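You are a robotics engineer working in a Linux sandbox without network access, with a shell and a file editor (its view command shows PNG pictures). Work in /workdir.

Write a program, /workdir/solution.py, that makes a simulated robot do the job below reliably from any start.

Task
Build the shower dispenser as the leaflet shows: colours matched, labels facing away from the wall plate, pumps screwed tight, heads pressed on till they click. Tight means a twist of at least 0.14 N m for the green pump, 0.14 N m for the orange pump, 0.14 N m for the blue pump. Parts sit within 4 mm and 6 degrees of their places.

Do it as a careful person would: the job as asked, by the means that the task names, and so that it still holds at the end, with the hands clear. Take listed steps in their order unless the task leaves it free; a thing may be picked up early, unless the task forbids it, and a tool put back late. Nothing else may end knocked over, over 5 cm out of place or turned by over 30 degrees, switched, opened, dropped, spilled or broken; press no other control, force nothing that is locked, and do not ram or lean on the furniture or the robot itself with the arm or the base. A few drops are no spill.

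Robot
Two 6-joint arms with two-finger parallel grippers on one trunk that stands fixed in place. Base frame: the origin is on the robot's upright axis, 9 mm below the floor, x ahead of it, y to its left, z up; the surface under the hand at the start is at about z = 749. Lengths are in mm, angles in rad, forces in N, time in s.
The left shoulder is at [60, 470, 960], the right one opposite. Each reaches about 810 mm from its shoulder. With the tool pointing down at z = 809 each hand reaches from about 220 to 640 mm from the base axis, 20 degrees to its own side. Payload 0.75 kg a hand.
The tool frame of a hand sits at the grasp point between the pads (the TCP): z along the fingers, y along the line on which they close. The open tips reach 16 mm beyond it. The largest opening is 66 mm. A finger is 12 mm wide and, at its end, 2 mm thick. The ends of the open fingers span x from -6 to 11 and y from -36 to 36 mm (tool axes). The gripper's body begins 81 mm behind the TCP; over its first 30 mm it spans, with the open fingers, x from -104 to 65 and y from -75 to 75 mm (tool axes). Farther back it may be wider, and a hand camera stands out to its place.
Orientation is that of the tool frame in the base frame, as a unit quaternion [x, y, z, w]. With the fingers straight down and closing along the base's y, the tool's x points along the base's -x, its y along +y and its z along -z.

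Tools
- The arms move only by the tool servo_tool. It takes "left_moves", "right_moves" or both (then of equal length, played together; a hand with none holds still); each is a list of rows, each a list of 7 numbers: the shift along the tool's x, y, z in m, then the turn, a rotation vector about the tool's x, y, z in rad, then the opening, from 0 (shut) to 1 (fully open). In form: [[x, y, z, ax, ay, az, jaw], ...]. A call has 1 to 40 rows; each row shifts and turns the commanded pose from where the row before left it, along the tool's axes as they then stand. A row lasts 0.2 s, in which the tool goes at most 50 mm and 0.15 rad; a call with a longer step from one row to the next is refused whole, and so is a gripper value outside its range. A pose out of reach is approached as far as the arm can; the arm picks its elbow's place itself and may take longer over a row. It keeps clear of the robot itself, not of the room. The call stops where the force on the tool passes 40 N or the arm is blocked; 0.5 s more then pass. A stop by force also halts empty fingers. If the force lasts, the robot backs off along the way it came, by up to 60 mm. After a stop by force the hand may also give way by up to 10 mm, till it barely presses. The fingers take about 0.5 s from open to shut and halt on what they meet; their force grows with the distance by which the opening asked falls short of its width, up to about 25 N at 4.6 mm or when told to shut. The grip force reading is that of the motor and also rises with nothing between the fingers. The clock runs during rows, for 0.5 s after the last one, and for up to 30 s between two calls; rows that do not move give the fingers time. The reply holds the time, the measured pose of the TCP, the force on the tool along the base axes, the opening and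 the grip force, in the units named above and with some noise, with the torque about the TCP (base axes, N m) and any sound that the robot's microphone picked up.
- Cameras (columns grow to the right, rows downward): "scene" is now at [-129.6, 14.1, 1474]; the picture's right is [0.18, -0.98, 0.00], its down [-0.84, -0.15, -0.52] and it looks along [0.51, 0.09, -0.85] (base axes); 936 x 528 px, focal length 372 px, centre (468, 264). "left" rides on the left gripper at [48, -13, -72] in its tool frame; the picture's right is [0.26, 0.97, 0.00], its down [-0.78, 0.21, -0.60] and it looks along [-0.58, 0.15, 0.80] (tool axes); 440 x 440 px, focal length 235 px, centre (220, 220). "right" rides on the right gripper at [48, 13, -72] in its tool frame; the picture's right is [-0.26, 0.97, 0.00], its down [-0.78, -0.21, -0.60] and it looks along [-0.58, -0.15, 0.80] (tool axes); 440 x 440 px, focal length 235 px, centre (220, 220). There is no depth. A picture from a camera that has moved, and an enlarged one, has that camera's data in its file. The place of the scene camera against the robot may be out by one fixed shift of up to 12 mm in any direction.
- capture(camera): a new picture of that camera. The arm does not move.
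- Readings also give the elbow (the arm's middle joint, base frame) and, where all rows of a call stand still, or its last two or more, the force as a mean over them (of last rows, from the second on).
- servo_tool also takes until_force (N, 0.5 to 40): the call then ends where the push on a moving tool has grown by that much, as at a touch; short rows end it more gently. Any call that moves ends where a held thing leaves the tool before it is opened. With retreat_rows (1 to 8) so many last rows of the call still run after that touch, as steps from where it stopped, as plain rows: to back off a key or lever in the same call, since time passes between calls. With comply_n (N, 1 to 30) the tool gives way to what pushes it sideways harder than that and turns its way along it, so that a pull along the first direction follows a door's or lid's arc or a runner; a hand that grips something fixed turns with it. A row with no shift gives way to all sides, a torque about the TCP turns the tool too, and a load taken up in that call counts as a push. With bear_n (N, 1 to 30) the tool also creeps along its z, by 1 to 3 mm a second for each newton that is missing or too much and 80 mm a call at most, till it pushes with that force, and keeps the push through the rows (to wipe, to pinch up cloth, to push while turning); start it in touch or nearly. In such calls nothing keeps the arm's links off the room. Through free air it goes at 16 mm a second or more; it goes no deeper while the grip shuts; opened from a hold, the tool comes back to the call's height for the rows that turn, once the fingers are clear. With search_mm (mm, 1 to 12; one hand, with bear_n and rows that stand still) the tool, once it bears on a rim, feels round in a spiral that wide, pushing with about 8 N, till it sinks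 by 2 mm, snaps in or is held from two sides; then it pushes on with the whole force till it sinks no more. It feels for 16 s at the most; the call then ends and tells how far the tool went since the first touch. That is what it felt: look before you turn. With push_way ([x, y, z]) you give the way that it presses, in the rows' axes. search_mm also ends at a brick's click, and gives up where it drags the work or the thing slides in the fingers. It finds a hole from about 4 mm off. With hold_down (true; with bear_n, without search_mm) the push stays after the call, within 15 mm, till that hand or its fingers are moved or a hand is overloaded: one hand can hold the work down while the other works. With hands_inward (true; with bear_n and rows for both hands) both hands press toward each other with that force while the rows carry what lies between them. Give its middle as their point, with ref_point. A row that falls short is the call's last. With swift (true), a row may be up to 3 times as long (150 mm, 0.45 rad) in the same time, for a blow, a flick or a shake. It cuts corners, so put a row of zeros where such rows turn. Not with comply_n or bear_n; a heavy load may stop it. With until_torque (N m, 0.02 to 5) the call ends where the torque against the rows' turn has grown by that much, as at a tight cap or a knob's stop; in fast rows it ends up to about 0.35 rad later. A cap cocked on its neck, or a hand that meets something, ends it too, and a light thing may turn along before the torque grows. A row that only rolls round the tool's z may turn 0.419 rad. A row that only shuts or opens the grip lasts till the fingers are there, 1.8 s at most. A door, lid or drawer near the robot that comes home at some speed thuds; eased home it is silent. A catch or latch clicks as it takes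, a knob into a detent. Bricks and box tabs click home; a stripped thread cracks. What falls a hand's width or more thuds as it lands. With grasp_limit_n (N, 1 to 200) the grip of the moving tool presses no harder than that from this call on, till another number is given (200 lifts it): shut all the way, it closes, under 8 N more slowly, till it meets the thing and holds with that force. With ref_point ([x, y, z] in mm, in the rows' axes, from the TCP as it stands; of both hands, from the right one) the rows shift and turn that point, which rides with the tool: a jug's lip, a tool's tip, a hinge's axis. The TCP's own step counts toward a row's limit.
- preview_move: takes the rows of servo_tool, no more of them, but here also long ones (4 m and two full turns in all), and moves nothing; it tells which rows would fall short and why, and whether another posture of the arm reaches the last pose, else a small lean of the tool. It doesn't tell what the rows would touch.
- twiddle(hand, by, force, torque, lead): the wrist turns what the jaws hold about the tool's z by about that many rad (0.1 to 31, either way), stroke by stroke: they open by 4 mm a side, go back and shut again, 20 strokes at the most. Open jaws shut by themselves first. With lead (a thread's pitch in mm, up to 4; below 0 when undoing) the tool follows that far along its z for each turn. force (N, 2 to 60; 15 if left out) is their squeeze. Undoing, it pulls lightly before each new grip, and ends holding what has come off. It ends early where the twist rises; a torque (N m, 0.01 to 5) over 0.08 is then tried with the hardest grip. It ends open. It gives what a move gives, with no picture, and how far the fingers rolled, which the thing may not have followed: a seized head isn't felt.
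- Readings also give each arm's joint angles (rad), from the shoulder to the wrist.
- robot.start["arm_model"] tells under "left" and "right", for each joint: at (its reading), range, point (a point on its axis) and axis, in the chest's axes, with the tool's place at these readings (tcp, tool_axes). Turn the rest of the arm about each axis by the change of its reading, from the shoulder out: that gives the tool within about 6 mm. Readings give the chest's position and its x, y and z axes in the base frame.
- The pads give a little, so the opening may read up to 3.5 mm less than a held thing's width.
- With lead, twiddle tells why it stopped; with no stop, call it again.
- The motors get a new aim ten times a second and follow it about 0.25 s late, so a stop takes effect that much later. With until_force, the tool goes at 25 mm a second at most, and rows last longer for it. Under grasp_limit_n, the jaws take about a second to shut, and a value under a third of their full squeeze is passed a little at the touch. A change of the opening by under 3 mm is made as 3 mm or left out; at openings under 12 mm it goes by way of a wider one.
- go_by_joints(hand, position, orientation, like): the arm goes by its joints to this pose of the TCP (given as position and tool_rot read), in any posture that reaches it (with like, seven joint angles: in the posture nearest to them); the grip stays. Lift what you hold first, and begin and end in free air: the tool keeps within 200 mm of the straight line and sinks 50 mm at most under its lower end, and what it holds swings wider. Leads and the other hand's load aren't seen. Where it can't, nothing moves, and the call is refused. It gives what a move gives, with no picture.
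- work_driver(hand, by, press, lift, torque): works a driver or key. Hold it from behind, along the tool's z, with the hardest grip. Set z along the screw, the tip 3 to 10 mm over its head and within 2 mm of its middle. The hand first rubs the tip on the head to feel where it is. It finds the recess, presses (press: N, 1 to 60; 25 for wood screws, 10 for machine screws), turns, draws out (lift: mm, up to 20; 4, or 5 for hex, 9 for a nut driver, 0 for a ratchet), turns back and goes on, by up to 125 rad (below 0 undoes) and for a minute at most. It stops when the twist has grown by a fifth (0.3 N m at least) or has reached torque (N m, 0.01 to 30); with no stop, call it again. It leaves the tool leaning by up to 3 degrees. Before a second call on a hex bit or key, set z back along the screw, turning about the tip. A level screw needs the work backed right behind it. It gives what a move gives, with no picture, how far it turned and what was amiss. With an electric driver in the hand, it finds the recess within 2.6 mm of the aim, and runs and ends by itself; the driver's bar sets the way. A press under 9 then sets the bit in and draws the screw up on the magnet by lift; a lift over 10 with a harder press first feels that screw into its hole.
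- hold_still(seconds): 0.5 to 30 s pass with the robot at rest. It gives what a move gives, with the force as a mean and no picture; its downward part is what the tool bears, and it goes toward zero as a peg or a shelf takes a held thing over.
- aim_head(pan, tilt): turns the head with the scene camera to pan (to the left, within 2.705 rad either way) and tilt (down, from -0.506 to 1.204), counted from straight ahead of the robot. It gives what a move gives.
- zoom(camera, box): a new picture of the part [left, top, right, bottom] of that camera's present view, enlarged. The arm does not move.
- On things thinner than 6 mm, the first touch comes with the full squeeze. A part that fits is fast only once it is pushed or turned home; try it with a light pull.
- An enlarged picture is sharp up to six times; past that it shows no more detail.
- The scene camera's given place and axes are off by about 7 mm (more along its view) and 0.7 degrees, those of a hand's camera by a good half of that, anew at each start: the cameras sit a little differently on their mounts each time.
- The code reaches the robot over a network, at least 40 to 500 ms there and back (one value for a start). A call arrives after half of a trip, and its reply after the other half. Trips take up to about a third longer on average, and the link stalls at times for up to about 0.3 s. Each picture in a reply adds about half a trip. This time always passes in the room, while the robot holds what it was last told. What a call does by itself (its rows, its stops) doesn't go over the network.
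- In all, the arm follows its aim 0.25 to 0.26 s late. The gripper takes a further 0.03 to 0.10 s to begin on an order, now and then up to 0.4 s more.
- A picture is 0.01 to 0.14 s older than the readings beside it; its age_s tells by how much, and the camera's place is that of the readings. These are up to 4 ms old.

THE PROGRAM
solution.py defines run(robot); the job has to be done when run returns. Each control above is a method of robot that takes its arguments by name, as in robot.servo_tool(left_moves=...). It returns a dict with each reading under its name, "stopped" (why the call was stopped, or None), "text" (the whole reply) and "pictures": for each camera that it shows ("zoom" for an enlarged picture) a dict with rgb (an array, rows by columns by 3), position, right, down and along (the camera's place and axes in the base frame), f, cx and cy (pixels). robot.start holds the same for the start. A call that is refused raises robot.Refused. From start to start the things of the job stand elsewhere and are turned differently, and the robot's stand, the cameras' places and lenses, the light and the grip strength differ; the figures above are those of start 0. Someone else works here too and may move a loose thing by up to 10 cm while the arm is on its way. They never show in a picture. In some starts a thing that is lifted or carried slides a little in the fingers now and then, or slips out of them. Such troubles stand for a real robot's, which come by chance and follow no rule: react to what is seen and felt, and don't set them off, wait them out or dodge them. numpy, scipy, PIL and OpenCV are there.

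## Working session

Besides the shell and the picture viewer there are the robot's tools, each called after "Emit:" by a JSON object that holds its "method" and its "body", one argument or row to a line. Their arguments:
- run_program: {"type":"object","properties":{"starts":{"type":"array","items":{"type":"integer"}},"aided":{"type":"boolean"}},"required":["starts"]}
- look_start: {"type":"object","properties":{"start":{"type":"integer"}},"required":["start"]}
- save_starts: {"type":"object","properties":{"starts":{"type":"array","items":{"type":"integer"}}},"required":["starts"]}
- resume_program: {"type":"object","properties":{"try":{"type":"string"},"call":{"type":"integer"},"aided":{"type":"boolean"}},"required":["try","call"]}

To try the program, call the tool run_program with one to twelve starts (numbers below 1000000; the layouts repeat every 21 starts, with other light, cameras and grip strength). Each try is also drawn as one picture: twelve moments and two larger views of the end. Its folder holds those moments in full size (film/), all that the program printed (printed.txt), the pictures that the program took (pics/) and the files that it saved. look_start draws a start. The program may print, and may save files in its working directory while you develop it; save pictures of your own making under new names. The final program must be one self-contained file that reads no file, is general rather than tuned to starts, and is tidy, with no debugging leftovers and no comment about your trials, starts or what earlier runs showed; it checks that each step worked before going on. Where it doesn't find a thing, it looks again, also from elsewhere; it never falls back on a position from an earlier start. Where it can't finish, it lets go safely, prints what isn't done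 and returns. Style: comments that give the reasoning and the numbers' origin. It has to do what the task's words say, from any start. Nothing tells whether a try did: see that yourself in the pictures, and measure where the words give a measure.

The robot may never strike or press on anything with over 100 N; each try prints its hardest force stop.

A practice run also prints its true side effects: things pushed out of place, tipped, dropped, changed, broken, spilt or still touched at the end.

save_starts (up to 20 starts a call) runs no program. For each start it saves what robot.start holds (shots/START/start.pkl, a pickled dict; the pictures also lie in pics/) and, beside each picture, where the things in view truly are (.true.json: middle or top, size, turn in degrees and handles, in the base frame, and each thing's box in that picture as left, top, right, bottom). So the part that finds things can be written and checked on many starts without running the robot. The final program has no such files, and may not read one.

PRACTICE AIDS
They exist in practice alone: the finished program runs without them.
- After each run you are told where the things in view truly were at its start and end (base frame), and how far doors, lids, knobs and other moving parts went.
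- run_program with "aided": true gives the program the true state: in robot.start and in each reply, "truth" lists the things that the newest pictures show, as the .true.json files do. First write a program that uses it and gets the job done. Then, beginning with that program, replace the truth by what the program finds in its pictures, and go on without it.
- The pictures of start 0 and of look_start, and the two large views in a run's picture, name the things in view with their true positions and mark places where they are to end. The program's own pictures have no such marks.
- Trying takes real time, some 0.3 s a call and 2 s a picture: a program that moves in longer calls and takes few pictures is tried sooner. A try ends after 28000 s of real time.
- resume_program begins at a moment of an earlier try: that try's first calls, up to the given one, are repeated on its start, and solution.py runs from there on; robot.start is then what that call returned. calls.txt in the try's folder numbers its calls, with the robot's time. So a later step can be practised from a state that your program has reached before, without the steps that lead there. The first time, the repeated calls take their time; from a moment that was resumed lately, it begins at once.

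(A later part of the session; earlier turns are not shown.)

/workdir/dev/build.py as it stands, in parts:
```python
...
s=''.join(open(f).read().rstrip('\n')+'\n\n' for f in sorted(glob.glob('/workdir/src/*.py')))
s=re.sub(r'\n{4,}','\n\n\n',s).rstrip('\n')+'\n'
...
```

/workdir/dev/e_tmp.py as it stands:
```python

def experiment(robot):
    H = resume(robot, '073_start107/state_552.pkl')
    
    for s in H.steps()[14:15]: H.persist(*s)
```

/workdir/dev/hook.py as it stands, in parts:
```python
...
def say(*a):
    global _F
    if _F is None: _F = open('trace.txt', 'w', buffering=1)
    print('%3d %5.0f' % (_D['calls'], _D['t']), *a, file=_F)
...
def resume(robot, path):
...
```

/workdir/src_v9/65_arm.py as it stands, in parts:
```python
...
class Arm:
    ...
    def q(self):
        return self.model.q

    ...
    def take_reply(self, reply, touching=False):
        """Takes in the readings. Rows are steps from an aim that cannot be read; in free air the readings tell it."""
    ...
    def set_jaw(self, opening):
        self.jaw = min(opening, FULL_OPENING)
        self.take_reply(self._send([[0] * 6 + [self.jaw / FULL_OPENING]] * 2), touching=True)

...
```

View /workdir/pics/m.png

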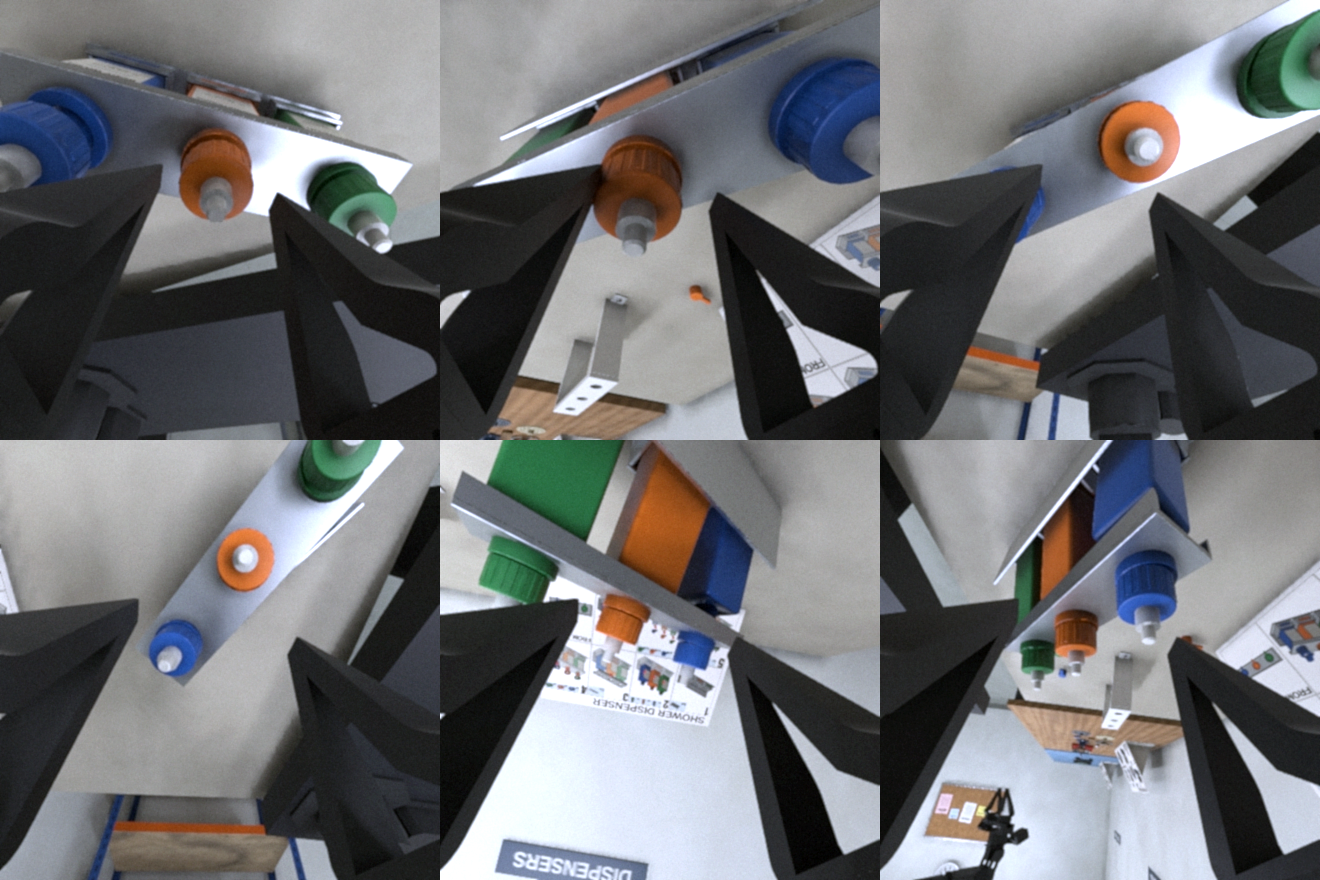

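```bash
cd /workdir && cat dev/r.sh; cat dev/build.py; sed -n 1,200p dev/hook.py | cut -c1-200; ls dev
```

```text
#!/bin/bash
# r.sh run/state first last : experiment that resumes and runs these steps
cat > /workdir/dev/e_tmp.py <<E2

def experiment(robot):
    H = resume(robot, '$1.pkl')
    $4
    for s in H.steps()[$2:$3]: H.persist(*s)
E2
python3 /workdir/dev/build.py /workdir/dev/e_tmp.py
"""build.py [final | experiment-file]"""
import sys,glob,re
s=''.join(open(f).read().rstrip('\n')+'\n\n' for f in sorted(glob.glob('/workdir/src/*.py')))
s=re.sub(r'\n{4,}','\n\n\n',s).rstrip('\n')+'\n'
if sys.argv[1:]==['final']:
    s=re.sub(r'^ *trace\(.*\)\n','',s,flags=re.M)
else:
    s+=open('/workdir/dev/hook.py').read()
    for f in sys.argv[1:]: s+=open(f).read()
compile(s,'solution.py','exec'); open('/workdir/solution.py','w').write(s); print(len(s.split('\n')),'lines')

# ---- dev hooks ----
import pickle, time, traceback, os
np.set_printoptions(precision=1, suppress=True, linewidth=200)
_D = dict(calls=0, pics=0, log=[], fits=[], truth={}, t=0, fl=[])
_COL = {'shampoo':1,'conditioner':2,'body':3,'green':1,'orange':2,'blue':3,'dispenser':METAL,'neck':METAL}
_F = None
def say(*a):
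    global _F
    if _F is None: _F = open('trace.txt', 'w', buffering=1)
    print('%3d %5.0f' % (_D['calls'], _D['t']), *a, file=_F)
def _deg(v): return np.r_[v[:3], np.degrees(v[3:])]
def _nm(p): return (p.name[0] if p.material <= 3 else '') + p.kind[:2]
class _Logged:
    def __init__(s, robot): s._r = robot; s.start = robot.start; s.Refused = robot.Refused
    def __getstate__(s): return {'x': 1}
    def __setstate__(s, d): pass
    def __getattr__(s, n):
        if n.startswith('_'): raise AttributeError(n)
        def f(**k):
            _D['calls'] += 1
            r = getattr(s._r, n)(**k); _D['t'] = r.get('t', _D['t'])
            for t in r.get('truth', []) or []:
                w = t['name'].split()
                if w[-1] != 'leaflet': _D['truth'][w[-1], _COL[w[0]]] = dict(t, call=_D['calls'])
            _D['log'].append((n, k, {a: b for a, b in r.items() if a != 'pictures'}))
            extra = [l for l in r['text'].split('\n') if not l.startswith(('t:', 'left_', 'right_', 'chest', 'head pan', 'left joints', 'right joints', 'stops so far'))]
            if n not in ('capture', 'zoom') and (extra or r['stopped']): say('   <', n, r['stopped'], extra)
            return r
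        return f
def trace(kind, *a):
    if kind == 'raw':
        pic, bal, f, c, fg = a; pic.id = '%03d' % _D['calls']; os.makedirs('bal', exist_ok=True)
        cv2.imwrite('bal/%s.png' % pic.id, np.clip(bal * 120 + .5, 0, 255).astype(np.uint8), [cv2.IMWRITE_PNG_COMPRESSION, 1]); pic.args = (f, c, fg)
    elif kind in ('follow', 'found'):
        cam, pic, part, fit = a
        if fit.seen > 0:
            names = {id(p.shape): k for k, p in _D['H'].parts.items()}
            _D['fits'].append(dict(kind=kind, pic=pic.id, args=pic.args, cam=cam.name, part=(part.kind, part.material), guess=fit.guess, cov=fit.covariance, pose=fit.pose, held=part.holder is not None
                quality=fit.quality, seen=fit.seen, surprise=fit.surprise, campose=cam.pose, q=cam.holder.q if cam.holder else None, others=[(names.get(id(s)), T) for s, T in fit.others]))
            if fit.seen > 40: _D['fl'].append('%s%s:%.2f' % ('+' if kind == 'found' else '', _nm(part), fit.quality) + ('!%.0f' % fit.surprise if fit.surprise > 12 else ''))
    elif kind == 'look':
        H, arm, v = a
        say('  look', arm.name[0] if arm else 's', ' '.join(_D['fl']), *(['LOST', [_nm(p) for p in v if v[p] is False]] if False in v.values() else []), *(['in hand', _deg(to_twist(inverse(_D['G']) @ 
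    elif kind == 'play':
        arm, q, r, touching = a; qr = np.delete(r[arm.name + '_joint angles'], 2); A = chain(arm.side, q)[2]; B = chain(arm.side, qr)[2]
        _D['log'][-1][2].update(want=q, aim=arm.aim.copy(), way=arm.way.copy(), touching=touching)
        say('    mv', arm.name[0], 'T' if touching else ' ', B[:3, 3].round(0), 'miss', B[:3, 3] - A[:3, 3], ((qr - q) * 1e3).round().astype(int), 'F', np.round(r[arm.name + '_ft_force']).astype(int),
    elif kind == 'plan':
        H, part, arm, g, c = a; tool = part.pose @ g.tool
        say(' plan', part.name, arm.name, 'w', g.width, 'at', tool[:3, 3], 'tilt %.0f' % np.degrees(np.pi - lean(tool)), 'q', arm.model.solve(tool), 'cost %.1f' % c)
    elif kind == 'gripped':
        H, part, arm, g = a; _D['G'] = g.tool; say(' gripped', part.name, arm.opening, 'of', g.width, 'force', arm.reply[arm.name + '_gripper_force'])
    elif kind == 'bring':
        H, part, arm, place, goal = a; say(' bring', part.name, 'GOAL' if goal else 'relay', place.pose[:3, 3], '%.0f' % np.degrees(heading(place.pose)))
    elif kind == 'stage':
        try: pickle.dump(_dump(H), open('state_%03d.pkl' % _D['calls'], 'wb'))
        except Exception as e: say('no state', e)
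    elif kind == 'say': say(' ', *a)
    elif kind == 'route':
        if a[0] > 0.4: say('  TIGHT route %.2f' % a[0])
    elif kind == 'setback':
        say('SETBACK', a[1], [f.name for f in traceback.extract_tb(a[1].__traceback__)][1:]); trace('stage', a[0], 'setback')
def _dump(o, memo=None):
    import io
    class P(pickle.Pickler):
        def persistent_id(s, x):
            if isinstance(x, _Logged): return 'robot'
            if isinstance(x, type) and globals().get(x.__name__) is x and x.__name__ != 'Rotation': return x.__name__
            for n in ('DECK', 'LEAFLET'):
                if x is globals()[n]: return n
    b = io.BytesIO(); P(b).dump(o); return b.getvalue()
def _load(path, robot):
    import io
    class U(pickle.Unpickler):
        def persistent_load(s, n): return robot if n == 'robot' else globals()[n]
    return U(io.BytesIO(pickle.load(open(path, 'rb')))).load()
_init = Scout.__init__
def _init2(s, robot): _D['H'] = s; _init(s, robot)
Scout.__init__ = _init2
_run = run
def run(robot):
    robot = _Logged(robot)
    try: (globals().get('experiment') or _run)(robot)
    except Exception: say(traceback.format_exc()); print(traceback.format_exc()[-700:])
    finally: pickle.dump(dict(log=_D['log'], fits=_D['fits']), open('log.pkl', 'wb'))

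def resume(robot, path):
    H = _load('/workdir/runs/' + path, robot); _D['H'] = H; _D['calls'] = int(path[-7:-4]); _D['G'] = np.eye(4)
    for p, q in zip(H.parts.values(), make_parts(Filter()).values()): p.shape, p.rests = q.shape, q.rests
    if not hasattr(H, 'offered'): H.offered, H.seated = set(), {p for p in H.parts.values() if isinstance(p.holder, Part)}
    H.plate = H.parts['plate', METAL]; H.flaws = []; H.turns = getattr(H, 'turns', collections.Counter())
    if not hasattr(H.sight, 'leaflet'):
        run = '/workdir/runs/' + path.split('/')[0]; f = pickle.load(open(run + '/log.pkl', 'rb'))['fits'][0]
        H.sight.find_leaflet(Picture(cv2.imread(f"{run}/bal/{f['pic']}.png").astype(np.float32) / 120, *f['args']))
    return H
Place.then = None
ahead.py
alias.py
alias2.py
ba.pkl
ba.py
ba2.py
bal.py
build.py
cases.py
cov.py
cov2.py
crop.py
dims.json
drag.py
dry.py
e1.py
e10.py
e11.py
e12.py
e13.py
e2.py
e20.py
e21.py
e22.py
e23.py
e3.py
e4.py
e5.py
e6.py
e7.py
e8.py
e9.py
e_tmp.py
g.sh
hd.py
hook.py
hops.py
kin0.py
lay.py
layouts.pkl
lib.py
many.py
mem.py
mont.py
r.sh
rad.py
reach.py
refit.py
s.py
show.py
sub.py
t1.py
t10.py
t11.py
t12.py
t13.py
t14.py
t15.py
t16.py
t17.py
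t18.py
t2.py
t3.py
t4.py
t5.py
t6.py
t7.py
t8.py
t9.py
twists.py
vis0.py
```

```bash
cd /workdir && cat src/65_arm.py
```

```text
# ---------------------------------------------------------------------------------------------
# Moving an arm
# ---------------------------------------------------------------------------------------------

# A joint stops short of its aim by its friction, and sags under the arm's weight. These figures (rad,
# and rad per N m of weight_torques) were fitted to the readings of moves in free air.
FRICTION = np.array([2.0, 3.9, 3.0, 2.5, 2.8, 2.3]) / 1000
LOAD_FRICTION = np.array([0, 1.45, 1.0, 0, 0, 0]) / 1000
SAG = np.array([0, 2.75, 2.0, 10, 7, 0]) / 1000
STIFFNESS = np.array([43, 265, 227, 10, 37, 10])  # N m per rad
ROW_SHIFT, ROW_TURN, MOST_ROWS = 49.0, 0.147, 40  # just within servo_tool's limits
FAST, SLOW, CREEP = 44.0, 14.0, 6.0               # mm per row
EMPTY = 1.2                                       # the thinnest thing to be gripped, the wall plate, reads 3 mm


class Setback(Exception):
    """A step went wrong in a way that a fresh look and another try may mend."""


def spaced(side, waypoints, pace):
    """Joint angles along straight lines between waypoints, pace mm of tool travel apart, easing in and out."""
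    rows = [0.0]
    for a, b in zip(waypoints, waypoints[1:]):
        middle = (a + b) / 2
        rate = to_twist(inverse(chain(side, middle)[2]) @ chain(side, middle + (b - a) / 100)[2]) * 100
        turning = max(np.linalg.norm(rate[3:]), abs(b - a).max())
        rows.append(rows[-1] + 1e-6 + max(np.linalg.norm(rate[:3]), 320 * turning) / pace)
    count = int(rows[-1] + 2)
    steps = np.minimum(np.minimum(np.arange(count), np.arange(count)[::-1]) + 1, 3)
    marks = np.cumsum(steps) / steps.sum() * rows[-1]
    return np.array([np.interp(marks, rows, column) for column in np.array(waypoints).T]).T


class Arm:
    """Turns wanted joint readings into servo_tool rows, and keeps the arm's model up to date."""

    def __init__(self, robot, kalman, name):
        self.robot, self.name, self.side = robot, name, 1 if name == "right" else -1
        self.reply, self.jaw = robot.start, FULL_OPENING
        self.held = self.taken_at = None  # the part in the fingers, and the tool's pose when it was lifted
        self.model = ArmModel(kalman, self.side, self._angles())
        self.way, self.aim = np.zeros(6), self.q  # which way each joint last turned, and what it was told
        data = robot.capture(camera=name)["pictures"][name]
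        mount = inverse(chain(self.side, self.q)[2]) @ camera_pose(data)
        self.camera = Camera(kalman, name, data, mount, [2.5, 2.5, 3.5, 0.006, 0.006, 0.006], self.model)

    @property
    def q(self):
        return self.model.q

    @property
    def opening(self):
        return self.reply[self.name + "_opening"]

    @property
    def twist(self):
        """The torque (N m) that the hand exerts clockwise about its fingers."""
        return -chain(self.side, self.q)[2][:3, 2] @ self.reply[self.name + "_wrist_torque"]

    def _angles(self):
        """The joint readings, which are rounded to 1 mrad, sharpened by the finer reading of the position."""
        q = np.delete(self.reply[self.name + "_joint angles"], 2)
        points, axes, tool = chain(self.side, q)
        miss = self.reply[self.name + "_position"] - tool[:3, 3]
        return q + 0.7 * np.linalg.pinv(np.cross(axes, tool[:3, 3] - points).T) @ miss

    def _aim_for(self, q, push=0.0):
        """What to tell the joints so that they come to q, there pushing down with this force."""
        torques = weight_torques(self.side, q)
        points, axes, tool = chain(self.side, q)
        pushing = -push * np.cross(axes, tool[:3, 3] - points)[:, 2] / 1000
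        way = np.clip(pushing / 0.5, -1, 1) if push else self.way
        return q + way * (FRICTION + LOAD_FRICTION * abs(torques - pushing)) - SAG * torques + pushing / STIFFNESS

    def take_reply(self, reply, touching=False):
        """Takes in the readings. Rows are steps from an aim that cannot be read; in free air the readings tell it."""
        self.reply = reply
        self.model.moved_to(self._angles())
        self.camera.opening = self.opening
        if reply["stopped"]:
            self.aim = self.q
        elif not touching:
            self.aim = self._aim_for(self.q)

    def _send(self, rows, **options):
        try:
            return self.robot.servo_tool(**{self.name + "_moves": rows}, **options)
        except self.robot.Refused as refusal:
            self.take_reply(self.robot.hold_still(seconds=0.5))
            raise Setback(f"the {self.name} arm refused a move: {refusal}") from refusal

    def play(self, path, touching=False, pushes=0.0, **options):
        """Runs through these joint angles, a row each. Returns why the robot stopped, if it did."""
        rows, last = [], self.q
        for q, push in zip(path, np.broadcast_to(pushes, len(path))):
            moved = abs(q - last) > 5e-4
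            self.way, last = np.where(moved, np.sign(q - last), self.way), np.where(moved, q, last)
            aim = self._aim_for(q, push)
            step = to_twist(inverse(chain(self.side, self.aim)[2]) @ chain(self.side, aim)[2])
            count = int(max(np.linalg.norm(step[:3]) / ROW_SHIFT, np.linalg.norm(step[3:]) / ROW_TURN)) + 1
            tools = [chain(self.side, between)[2] for between in np.linspace(self.aim, aim, count + 1)]
            for a, b in zip(tools, tools[1:]):
                step = to_twist(inverse(a) @ b)
                rows.append(np.r_[step[:3] / 1000, step[3:], self.jaw / FULL_OPENING].tolist())
            self.aim = aim
        for first in range(0, len(rows), MOST_ROWS):
            reply = self._send(rows[first:first + MOST_ROWS], **options)
            if reply["stopped"]:
                break
        trace("play", self, path[-1], reply, touching)
        self.take_reply(reply, touching)
        return reply["stopped"]

    def move(self, waypoints, pace, touching=False):
        """Goes through these joint angles; any stop on the way is a setback."""
        if stopped := self.play(spaced(self.side, [self.q, *waypoints], pace), touching):
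            raise Setback(f"the {self.name} arm was stopped: {stopped}")
        if self.held and self.opening < EMPTY:
            raise Setback(f"the {self.held.name} has left the fingers")

    def hurry(self, waypoints):
        """Moves as fast as the stop on force allows, which takes the joints' drag for a push on the tool,
        the more so with the elbow stretched or the heavy bracket in hand."""
        bend = min(q[2] for q in [self.q, *waypoints])
        heavy = self.held and self.held.kind == "bracket"
        self.move(waypoints, np.interp(bend, (0.5, 1.3), (SLOW, FAST)) * (0.5 if heavy else 1))

    def line_to(self, tool):
        """Waypoints, 15 mm apart, on the straight line to a true pose of the tool."""
        start = self.model.pose
        twist = to_twist(inverse(start) @ tool)
        shares = np.linspace(0, 1, int(np.linalg.norm(twist[:3]) / 15) + 2)[1:]
        return [limited(self.model.solve(start @ from_twist(share * twist))) for share in shares]

    def nearest(self, tool, point, wrist_only=False):
        """Joint angles that bring a point of the tool, and less exactly its attitude, to a pose close by.

        A big joint that turns back lands a millimetre off, so small corrections are left to the wrist.
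        The change is bounded, since the linear reckoning fails with the elbow stretched.
        """
        now, rows = self.model.locate()
        weigh = np.diag([1, 1, 0.4, 60, 60, 80]) @ adjoint(shift(*-carry(now, point)) @ now)
        effect, miss = weigh @ rows[:, self.model.slot][:, ArmModel.OFFSET], weigh @ to_twist(inverse(now) @ tool)
        options = []
        for used in itertools.product((0, not wrist_only), repeat=3):
            change = np.linalg.lstsq(effect * (*used, 1, 1, 1), miss, rcond=1e-4)[0]
            change = limited(self.q + change / max(abs(change).max() / 0.2, 1)) - self.q
            doubt = (change * self.way < -5e-4) * (0.6, 1.2, 1.2, 0.2, 0.2, 0)
            options.append((np.linalg.norm(np.r_[effect @ change - miss, doubt]), self.q + change))
        return min(options, key=by_cost)[1]

    def stir(self, q, radius):
        """Swings the fingertips twice round a small circle with the wrist, while the arm aims at q."""
        angles = np.arange(15) * np.pi / 3
        swing = radius / HAND * np.interp(angles, angles[[0, 2, -2, -1]], (0.3, 1, 1, 0))
        path = np.tile(q, (len(angles), 1))
        path[:, 3:5] += np.c_[swing * np.cos(angles) / max(np.sin(q[4]), 0.4), swing * np.sin(angles)]
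        if stopped := self.play(path, touching=True):
            raise Setback(f"the {self.name} arm was stopped: {stopped}")

    def set_jaw(self, opening):
        self.jaw = min(opening, FULL_OPENING)
        self.take_reply(self._send([[0] * 6 + [self.jaw / FULL_OPENING]] * 2), touching=True)

    def balls(self, q):
        """Balls in the map that cover the hand, its load and the forearm at these angles."""
        points, tool = self.model.true_chain(q)
        balls = hand_balls(self.opening if self.held else max(self.opening, self.jaw))
        if self.held:
            skin = carry(self.held.local, self.held.shape.skin)
            balls = np.vstack([balls, np.c_[skin, np.zeros(len(skin))]])
        forearm = np.c_[np.linspace(points[3], points[2], 7), np.full(7, 42)]
        return np.vstack([np.c_[carry(tool, balls[:, :3]), balls[:, 3]], forearm])
```

```bash
cd /workdir && cat > dev/e24.py <<'E'

def experiment(robot):
    H = resume(robot, '076_start129/state_526.pkl')
    arm = [a for a in H.arms if a.name == 'left'][0]
    arm.jaw = 0
    arm.take_reply(robot.hold_still(seconds=0.5), touching=True); arm.aim = arm.q
    def shot(n):
        r = robot.zoom(camera='left', box=[110, 110, 330, 330]); cv2.imwrite('x%s.png' % n, r['pictures']['zoom']['rgb'][..., ::-1])
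        say(n, arm.opening, arm.reply['left_ft_force'], arm.reply['left_wrist_torque'], arm.reply['left_gripper_force'], arm.reply['left_position'], arm.q[5])
    shot(0)
    arm.set_jaw(38); shot(1)
    arm.set_jaw(48); shot(2)
    arm.set_jaw(48); shot(3)
    arm.set_jaw(66); shot(4)
    arm.set_jaw(36); shot(5)
E
python3 dev/build.py dev/e24.py
```

```text
2857 lines
```

Emit:
{"method": "resume_program", "body": {
  "try": "076_start129",
  "call": 579
}}

```text
start 129: the program ran to its end; ended at 972 s after 12 calls; force stops 0; side effects: disp orange pump is still touched; picture: runs/077_start129/film.png
truly, at the start (base frame, mm): dispenser bracket middle [416.0, 90.0, 776.0], turned -82.0 degrees; shampoo bottle middle [302.0, 292.0, 814.0], turned -64.0 degrees; green collar middle [220.0, 137.0, 746.0], turned 170.0 degrees; conditioner bottle middle [327.0, 478.0, 814.0], turned 151.0 degrees; orange collar middle [211.0, 297.0, 746.0], turned -116.0 degrees; body wash bottle middle [562.0, 160.0, 814.0], turned 51.0 degrees; blue collar middle [489.0, 379.0, 746.0], turned 140.0 degrees; neck plate middle [298.0, -2.0, 749.0], turned -104.0 degrees; green pump middle [462.0, -454.0, 753.0], turned 178.0 degrees; green pump head middle [375.0, -193.0, 750.0], turned -145.0 degrees; orange pump middle [242.0, -93.0, 753.0], turned 77.0 degrees; orange pump head middle [627.0, -61.0, 750.0], turned 90.0 degrees; blue pump middle [290.0, -104.0, 762.0], turned -151.0 degrees; blue pump head middle [399.0, -306.0, 750.0], turned -169.0 degrees
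truly, at the end (base frame, mm): dispenser bracket middle [376.0, 125.0, 776.0], turned 60.0 degrees; shampoo bottle middle [341.0, 59.0, 818.0], turned 60.0 degrees; green collar middle [341.0, 59.0, 869.0], turned 56.0 degrees; conditioner bottle middle [378.0, 124.0, 818.0], turned 60.0 degrees; orange collar middle [379.0, 124.0, 869.0], turned 33.0 degrees; body wash bottle middle [415.0, 188.0, 818.0], turned 60.0 degrees; blue collar middle [416.0, 188.0, 869.0], turned 96.0 degrees; neck plate middle [378.0, 123.0, 856.0], turned 60.0 degrees; green pump middle [341.0, 59.0, 838.0], turned -44.0 degrees; green pump head middle [375.0, -193.0, 750.0], turned -145.0 degrees; orange pump middle [378.0, 124.0, 838.0], turned 2.0 degrees; orange pump head middle [627.0, -61.0, 750.0], turned 90.0 degrees; blue pump middle [415.0, 188.0, 847.0], turned 88.0 degrees; blue pump head middle [399.0, -306.0, 750.0], turned -169.0 degrees; dispenser leaflet middle [763.0, 144.0, 874.0], turned -84.0 degrees
```

```bash
cd /workdir && cat runs/077_start129/trace.txt | cut -c1-200; python3 - <<'E'
import cv2,numpy as np
ims=[cv2.resize(cv2.imread(f'/workdir/runs/077_start129/x{i}.png'),(400,400)) for i in range(5)]
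ims.append(ims[0]*0)
cv2.imwrite('/workdir/pics/m.png',np.clip(np.vstack([np.hstack(ims[:3]),np.hstack(ims[3:])])*1.7,0,255))
E
```

```text
528   965 0 31.9 [-6.3, 8.7, -5.4] [-0.04, -0.09, 0.06] 23.3 [378.7, 119.7, 899.1] -0.307
530   966 1 38.0 [-2.0, 3.5, -3.7] [0.17, 0.19, 0.02] 0.1 [379.0, 120.0, 899.2] -0.307
532   968 2 47.7 [-2.7, 2.1, -3.3] [0.13, 0.18, 0.03] 0.0 [379.6, 120.7, 899.2] -0.307
534   969 3 47.7 [-2.4, 2.9, -3.9] [0.14, 0.21, 0.03] 0.1 [379.6, 120.7, 899.2] -0.307
536   970 4 65.7 [-4.1, 4.6, -1.1] [0.09, -0.04, -0.04] 0.2 [380.0, 119.1, 900.5] -0.307
538   972 5 35.8 [-0.9, 0.6, -1.6] [0.21, 0.05, -0.05] 0.4 [379.6, 118.7, 900.5] -0.307[ WARN:0@0.072] global loadsave.cpp:1063 imwrite_ Unsupported depth image for selected encoder is fallbacked to CV_8U.
```

View /workdir/pics/m.png

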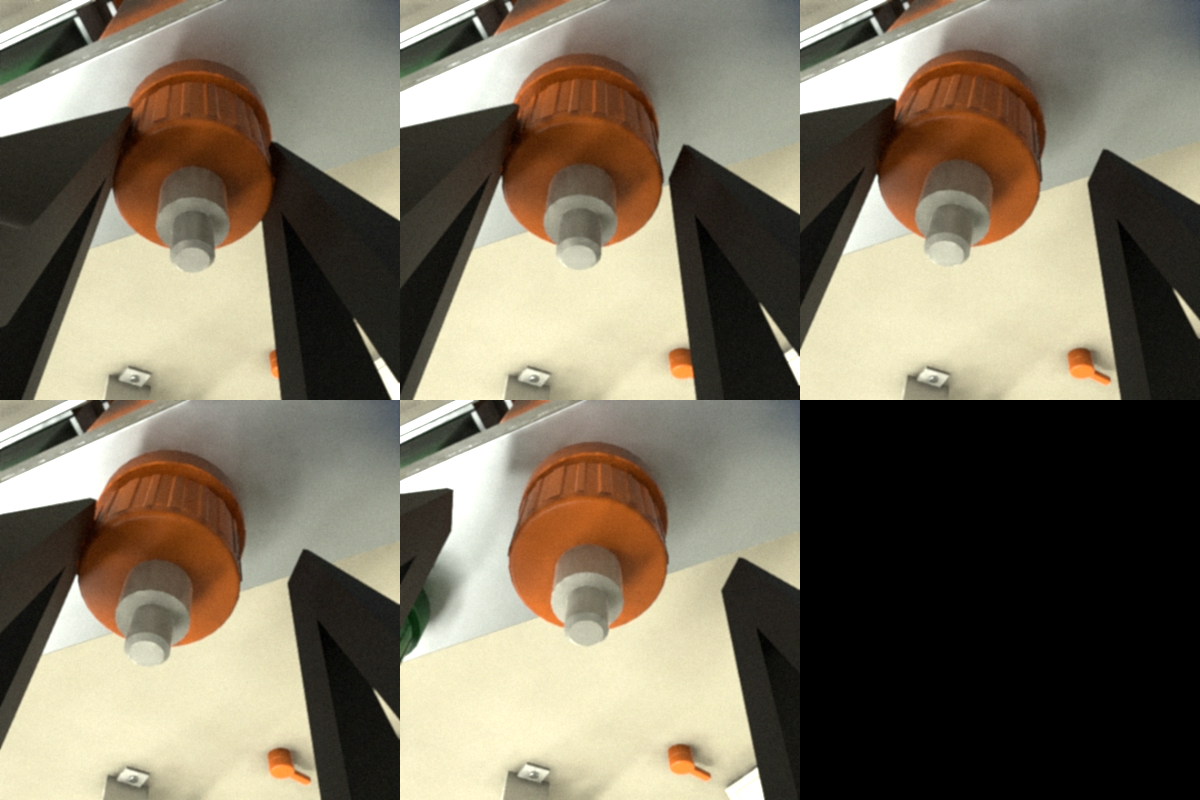

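```bash
cd /workdir && cat src/75_grasps.py; cat dev/lib.py | head -60
```

```text
# ---------------------------------------------------------------------------------------------
# Choosing arm and grasp, and places to set a part down where one grasp cannot do it all
# ---------------------------------------------------------------------------------------------

SPARE_OPENING = 13.0  # beyond a part's width, to take it and to let it go
LIFT = 20.0           # straight up from the table
HEAVY_REACH = 565.0   # with the hand farther out than this, the shoulder is too weak to lift the bracket
# Costs only rank the choices: setting a part down on its way, and clearing another out of the hand's way.
RELAY_COST, CLEARING_COST = 4.0, 9.0


class Grasp:
    """The tool's pose in a part's frame, the width between the fingers there, and how much it is disliked."""

    def __init__(self, tool, width, cost):
        self.tool, self.width, self.cost = tool, width, cost
        self.opening = min(width + SPARE_OPENING, FULL_OPENING)


def pinches(frame, width, depth, tilts, cost=0.0, floor=-FAR):
    """Grasps that close along a frame's y axis, tilted (in degrees) about that axis from straight down.

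    The tips reach up to depth beyond the frame's origin, but their corners stay above the floor.
    """
    grasps = []
    for tilt, flip in itertools.product(np.radians(tilts), (0, np.pi)):
        deepest = (frame[2, 3] - floor - 6 * abs(np.sin(tilt))) / max(np.cos(tilt), 0.1)
        tool = frame @ turn("y", np.pi + tilt) @ turn("z", flip) @ shift(-TIP_SIDE, 0, min(depth, deepest) - TIP_REACH)
        grasps.append(Grasp(tool, width, cost))
    return grasps


@functools.lru_cache(maxsize=None)
def grasps_for(part):
    kind, across, leaning = part.kind, turn("z", np.pi / 2), np.arange(-60, 61, 10)
    if kind == "bottle":
        tilts = np.arange(-90, 91, 15)
        by_neck = [pinches(shift(z=133) @ turn("z", a), 24, 11, (-85, -65, -45, 45, 65, 85), 5, SHOULDER + 3)
                   for a in full_circle(16)[:8]]
        return sum(by_neck, pinches(shift(z=101), 46, 17, tilts) + pinches(shift(z=101) @ across, 52, 17, tilts, 0.5))
    if kind == "bracket":
        # It is taken by its wall plate, or by the two walls between neighbouring pockets.
        by_pockets = [pinches(shift(x, 5, 26) @ across, 21, 8, (-20, -30, -45), 2) for x in (-37.5, 37.5)]
        by_wall = [pinches(shift(x, 30.5, 54), 3, 16, np.arange(-70, 71, 10), abs(x) / 15, LIP + 3) for x in (-45, 0, 45)]
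        return sum(by_pockets + by_wall, [])
    if kind == "plate":
        # It is taken by its long edges, or, with no room beside it, through two neighbouring holes.
        by_holes = [pinches(shift(x, 0, PLATE_TOP) @ across, 48, 7, (-30, -15, 0, 15, 30), 4) for x in (-37.5, 37.5)]
        return sum(by_holes + [pinches(shift(x, 0, 9), 54, 9, leaning, abs(x) / 12, 2) for x in (-25, 0, 25)], [])
    if kind == "collar":
        return pinches(shift(z=5), 37, 4, leaning, 0, 1.2)
    if kind == "pump":
        # It is taken across its cap, or, with no room on one side, by the cap's edge from top to bottom.
        by_sides = [pinches(shift(z=10.5), 34, depth, np.arange(-130, 131, 10), cost) for depth, cost in ((10, 0), (4, 3))]
        grasps = sum(by_sides, pinches(shift(z=CAP_TOP / 2) @ turn("x", np.pi / 2), CAP_TOP, -9, (60, 120), 4))
        for grasp in grasps:
            grasp.cost += 3 * (grasp.tool[2, 0] < -0.4)  # the end of a tube on the camera's own side is out of its view
        return grasps
    # A head is taken beside its spout; the more the fingers lean over that, the less askew they can be.
    grasps = sum((pinches(shift(z=10) @ across @ turn("z", a), 22, 8, leaning[leaning >= 85 * abs(a) - 60], 2 * abs(a), 2.5)
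                  for a in (0, -0.23, 0.23, -0.55, 0.55)), [])
    # One that has fallen over is taken from the spout's tip to its back, which rights it from its side,
    # or else by its two faces or above its spout, to be laid on its side.
    for rests, middle, axis, width, depth, floor in ((part.rests[:3], (0, -11.5, 14.5), np.eye(4), 44, 8, 1.5),
                                                     (part.rests[1:3], (0, 0, HEAD_TOP / 2), across, HEAD_TOP, 8, 3),
                                                     (part.rests[3:], (0, 0, 0), np.eye(4), 22, 5, 7.5)):
        for rest in rests:
            lying = pinches(shift(*carry(rest, middle)[:2], floor + 9) @ axis, width, depth, leaning, floor=floor)
            grasps += [Grasp(inverse(rest) @ grasp.tool, width, 5) for grasp in lying]
    return grasps


def equivalents(part, T):
    """Poses at which the part looks just as it does at T; a lying round part's y axis stays about level."""
    if not part.round:
        return np.array([T @ turn("z", a) for a in full_circle(2 if part.kind == "plate" else 1)])
    row, spins = 0, full_circle(24)
    if abs(T[2, 2]) < 0.9:
        row, spins = 2, spins[abs(np.sin(spins)) < 0.6]
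    return np.array([T @ turn("z", np.arctan2(T[row, 1], T[row, 0]) + a) for a in spins])


def backed_off(tools, distance):
    """The tool's pose drawn back half along its fingers and half upwards."""
    moved = tools.copy()
    moved[..., :3, 3] += distance * unit(np.array([0, 0, 1]) - tools[..., :3, 2])
    return moved


def approach_balls(tools, opening):
    """Centres and radii of the balls that cover the hand at these poses and on its last way there."""
    balls = hand_balls(opening)
    centres = [carry_each(backed_off(tools, distance), balls) for distance in (0, 20, 45)]
    return np.concatenate(centres, -2), np.tile(balls[:, 3], 3)


def strain(q):
    """A cost that grows near the ends of the joints' ranges, with a rolled forearm, which sags, and with
    a stretched arm, which lands less exactly."""
    margin = np.maximum(np.minimum(q - JOINT_LOW, JOINT_HIGH - q), 0)
    return ((1.5 * np.exp(-margin / 0.12) + 6 * np.exp(-margin / 0.02)).sum(-1)
            + 0.3 * abs(q[..., 3]) + 4 * np.exp(-margin[..., 2] / 0.2))


def haul(arm, part, tools):
    """The way that a part has to be dragged towards the shoulder before it can be lifted."""
    inward = (arm.model.shoulder[:3, 3] - tools[..., :3, 3] + 100 * tools[..., :3, 2]) * (1, 1, 0)
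    excess = np.linalg.norm(inward, axis=-1, keepdims=True) - HEAVY_REACH
    return unit(inward) * np.maximum(excess, 0) * (part.kind == "bracket")


def reach_costs(arm, part, tools, travel, dragging=False):
    """Cost of holding the part with the tool at these poses and straight above them; infinite out of reach."""
    stages, way = np.array([tools] * 3), haul(arm, part, tools)
    stages[..., :3, 3] += [share * (way + (0, 0, travel + 10)) for share in (0, 0.5, 1)]
    q, drag = arm.model.solve(stages), np.linalg.norm(way, axis=-1)
    possible = within_range(q).all(0) & (abs(np.diff(q, axis=0)).max((0, -1)) < 0.25 + travel / 400 + drag / 150)
    costs = strain(q).max(0) + 2 * (1 + tools[..., 2, 2]) + np.sqrt(drag) / 2
    return np.where(possible & (dragging | (drag == 0)), costs, np.inf)


class Place:
    """A pose for a part on some base, the height from which it goes straight down there, a dislike,
    and the place to which it is then slid, if any."""

    def __init__(self, base, local, travel=LIFT, cost=0.0, then=None):
        self.base, self.local, self.travel, self.cost, self.then = base, local, travel, cost, then

    @property
    def pose(self):
        return self.base.pose @ self.local


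class Planner:
    """The cheapest way of one part to its goal, as a chain of grasps with stops on the table between them.

    A part that is only to be put aside makes at least one stop. What is now at its goal does not count
    then, and a way on from the stop is liked but not needed.
    """

    def __init__(self, room, part, goal, grasps, aside=False):
        self.room, self.part, self.goal, self.grasps, self.aside = room, part, goal, grasps, aside
        self.tools = np.array([grasp.tool for grasp in grasps])
        self.dislike = np.array([grasp.cost for grasp in grasps])
        self.openings = np.array([grasp.opening for grasp in grasps])
        self.items, self.table = room.items(part), room.sight.table
        self.spot_items = self.items + [block for owner, block in room.reserved if owner is not part]

    def _off_table(self, tools):
        """Which of these poses (any x grasps) keep the hand out of the table."""
        balls = np.array([hand_balls(opening) for opening in self.openings])
        heights = np.einsum("...gj,gnj->...gn", tools[..., 2, :3], balls[..., :3]) + tools[..., 2, 3:]
        return (heights - balls[..., 3]).min(-1) > self.table.pose[2, 3] - 1.5

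    def costs(self, place, items):
        """Cost for each arm, equivalent pose and grasp of having the hand at this place, among these items."""
        tools = equivalents(self.part, place.pose)[:, None] @ self.tools
        costs = np.array([reach_costs(arm, self.part, tools, place.travel, place.base is self.part)
                          for arm in self.room.arms])
        costs[:, ~self._off_table(tools)] = np.inf
        for opening in np.unique(self.openings):
            chosen = np.isfinite(costs).any(0) & (self.openings == opening)
            gap = clearance(items, *approach_balls(tools[chosen], opening))
            costs[:, chosen] += np.interp(gap, (-2.5, 0, 3, 10), (15, 3, 1, 0), left=np.inf)
        return np.maximum(costs, self.costs(place.then, items)) if place.then else costs

    def least_cost(self, place, items):
        return (self.costs(place, items) + self.dislike).min()

    def spots(self, rest):
        """Free places on the table for the part lying in this way; those with more room are liked better."""
        part = self.part
        headings = full_circle({"collar": 1, "bracket": 24}.get(part.kind, 12))
        poses = level_poses(np.arange(270, 600, 40), np.arange(-440, 441, 55), headings) @ rest
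        skin = carry_each(self.table.pose @ poses, part.shape.skin[::max(1, len(part.shape.skin) // 60)])
        gaps = np.minimum(clearance(self.spot_items, skin, 15) + 15, self.room.sight.inside_rim(skin).min(1) - 40)
        return [Place(self.table, T, cost=4 * np.exp(-(gap - 15) / 10)) for T, gap in zip(poses, gaps) if gap > 15]

    def _rough_costs(self, spots):
        """Costs (spots x arms x grasps) by reach alone, for spots that differ only in position and heading."""
        tools = np.array([equivalents(self.part, spot.pose) for spot in spots])[:, :, None]
        spin, grasp = np.nonzero(self._off_table(tools[0] @ self.tools))
        costs = np.full((len(spots), 2, tools.shape[1], len(self.grasps)), np.inf)
        for first, (number, arm) in itertools.product(range(0, len(spots), 200), enumerate(self.room.arms)):
            some = slice(first, first + 200)
            costs[some, number, spin, grasp] = reach_costs(arm, self.part, tools[some, spin, 0] @ self.tools[grasp], LIFT)
        return costs.min(2)

    def cheapest(self, first_costs):
        """Given the costs (arms x grasps) of getting hold of the part: the arm's number, the grasp's
        number, and the place to take it next."""
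        goal_costs = (np.minimum(self.costs(self.goal, []), 2 * CLEARING_COST) if self.aside
                      else self.costs(self.goal, self.items)).min(1)
        places, total = [self.goal], (first_costs + self.dislike + goal_costs)[None]
        if self.aside or not total.min() < first_costs.min() + goal_costs.min() + RELAY_COST:
            spots, costs = [], []
            for rest in self.part.rests:
                if more := self.spots(rest):
                    spots, costs = spots + more, [*costs, *self._rough_costs(more)]
                    places = [self.goal, *spots]
                    total = self._with_stops(first_costs, goal_costs, spots, np.array(costs))
                    if np.isfinite(total.min()):
                        break
        if not np.isfinite(total.min()):
            raise Setback(f"no grasp takes the {self.part.name} to its place")
        place, arm, grasp = np.unravel_index(total.argmin(), total.shape)
        return arm, grasp, places[place]

    def _with_stops(self, first_costs, goal_costs, spots, costs):
        """The whole cost by way of the goal and each spot, with up to three stops. The slow test for things
        in the way is made only for the spots on the best chain, until that chain no longer changes."""
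        fees, tested = np.array([spot.cost + RELAY_COST for spot in spots]), set()
        while True:
            levels = [np.concatenate([goal_costs[None], np.full(costs.shape, np.inf)])]
            for _ in range(3):
                from_spot = fees + (costs + self.dislike + levels[0].min(0)).min((1, 2))
                levels.insert(0, np.concatenate([goal_costs[None], costs + from_spot[:, None, None]]))
            if self.aside:
                levels[0][0] = np.inf
            holding, chain_of_spots = first_costs, set()
            for onward in levels:
                spot = (holding + self.dislike + onward).min((1, 2)).argmin() - 1
                if spot < 0:
                    break
                holding = costs[spot]
                chain_of_spots.add(spot)
            if chain_of_spots <= tested:
                return first_costs + self.dislike + levels[0]
            for spot in chain_of_spots - tested:
                costs[spot] = self.costs(spots[spot], self.spot_items).min(1)
            tested |= chain_of_spots
import glob,sys,pickle,time,types
sys.path.insert(0,'/workdir/dev')
from mont import mont
TR=[]
def trace(*a):
    if a[0]=='raw': a[1].bal=a[2]
    else: TR.append(a)
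for _f in sorted(glob.glob('/workdir/src/*.py')): exec(compile(open(_f).read(),_f,'exec'))
np.set_printoptions(precision=1,suppress=True,linewidth=200)
COL={'shampoo':1,'conditioner':2,'body':3,'green':1,'orange':2,'blue':3,'dispenser':METAL,'neck':METAL}
def tkey(t):
    w=t['name'].split(); return w[-1],(WHITE if w[-1]=='leaflet' else COL[w[0]])
def terr(part,t):
    T=part.pose; c=carry(T,part.shape.middle); return np.r_[c-t['centre'],0 if part.round else (np.degrees(heading(T))-t['yaw']+(90 if part.kind=='plate' else 180))%(180 if part.kind=='plate' else 360)-(90 if part.kind=='plate' else 180),np.degrees(lean(T))-t['tilt']]
def rgb_of(pic):
    L,G,O,B,_=pic.signals; l=np.exp(L); g=l+G*2/3; r=g+O; b=l+B*2/3
    return np.clip(255*(np.clip(np.dstack([r,g,b])-.04,0,9)*[.56,.54,.49])**.8,0,255).astype(np.uint8)
def overlay(sight,cam,pic,sc=1,parts=None):
    im=to_im(pic,sc)
    for p in parts or sight.known():
        o=Outline(pic,p.shape,inverse(cam.pose)@p.pose,sight._others(cam,p))
        for u,v in (o.pixels+.5)*sc-.5: cv2.circle(im,(int(round(u*8)),int(round(v*8))),6,(255,0,255),-1,cv2.LINE_AA,3)
    return im
class Replay:
    def __init__(s,log): s.log=log; s.i=0; s.start=log[0][2]
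    def __getattr__(s,n):
        def f(**k):
            while s.log[s.i][0]!=n: s.i+=1
            s.i+=1; return s.log[s.i-1][2]
        return f

SHAPES={k:p.shape for k,p in make_parts(Filter()).items()}
def load(run):
    run=sorted(glob.glob(f'/workdir/runs/*{run}'))[-1]; return run,pickle.load(open(run+'/log.pkl','rb'))
def load_pic(run,f):
    bal=cv2.imread(f"{run}/bal/{f['pic']}.png").astype(np.float32)/120; a=f['args']
    if len(a)==2 and f.get('cam','scene')!='scene': a=(*a,FG[f['cam']])
    p=Picture(bal,*a); p.bal=bal; return p
_st=pickle.load(open('/workdir/shots/0/start.pkl','rb'))
FG={h:Arm(types.SimpleNamespace(start=_st,capture=lambda camera:_st),Filter(),h).camera.fingers(66) for h in('left','right')}
def others_of(f): return [(SHAPES[k] if k else DECK,T) for k,T in f['others']]
def draw(im,pic,shape,T,others,sc):
    o=Outline(pic,shape,T,others)
    if len(o)==0: return
    off,st=o.steps(3); noise=np.hypot(.45,.15*o.scale)[:,None]; m=(st*np.exp(-(off/noise/1.2)**2/2)).sum(1); w=m/(m+.1); unc=o.uncovered()
    for (u,v),a,b in zip((o.pixels+.5)*sc-.5,w,unc): cv2.circle(im,(int(round(u*8)),int(round(v*8))),7,(255,255,0) if a>.5 else (255,0,255) if b else (90,90,90),-1,cv2.LINE_AA,3)
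def to_im(pic,sc): return cv2.resize(np.clip(255*(pic.bal*[.56,.54,.49])**.8,0,255).astype(np.uint8),None,fx=sc,fy=sc,interpolation=cv2.INTER_CUBIC)
```

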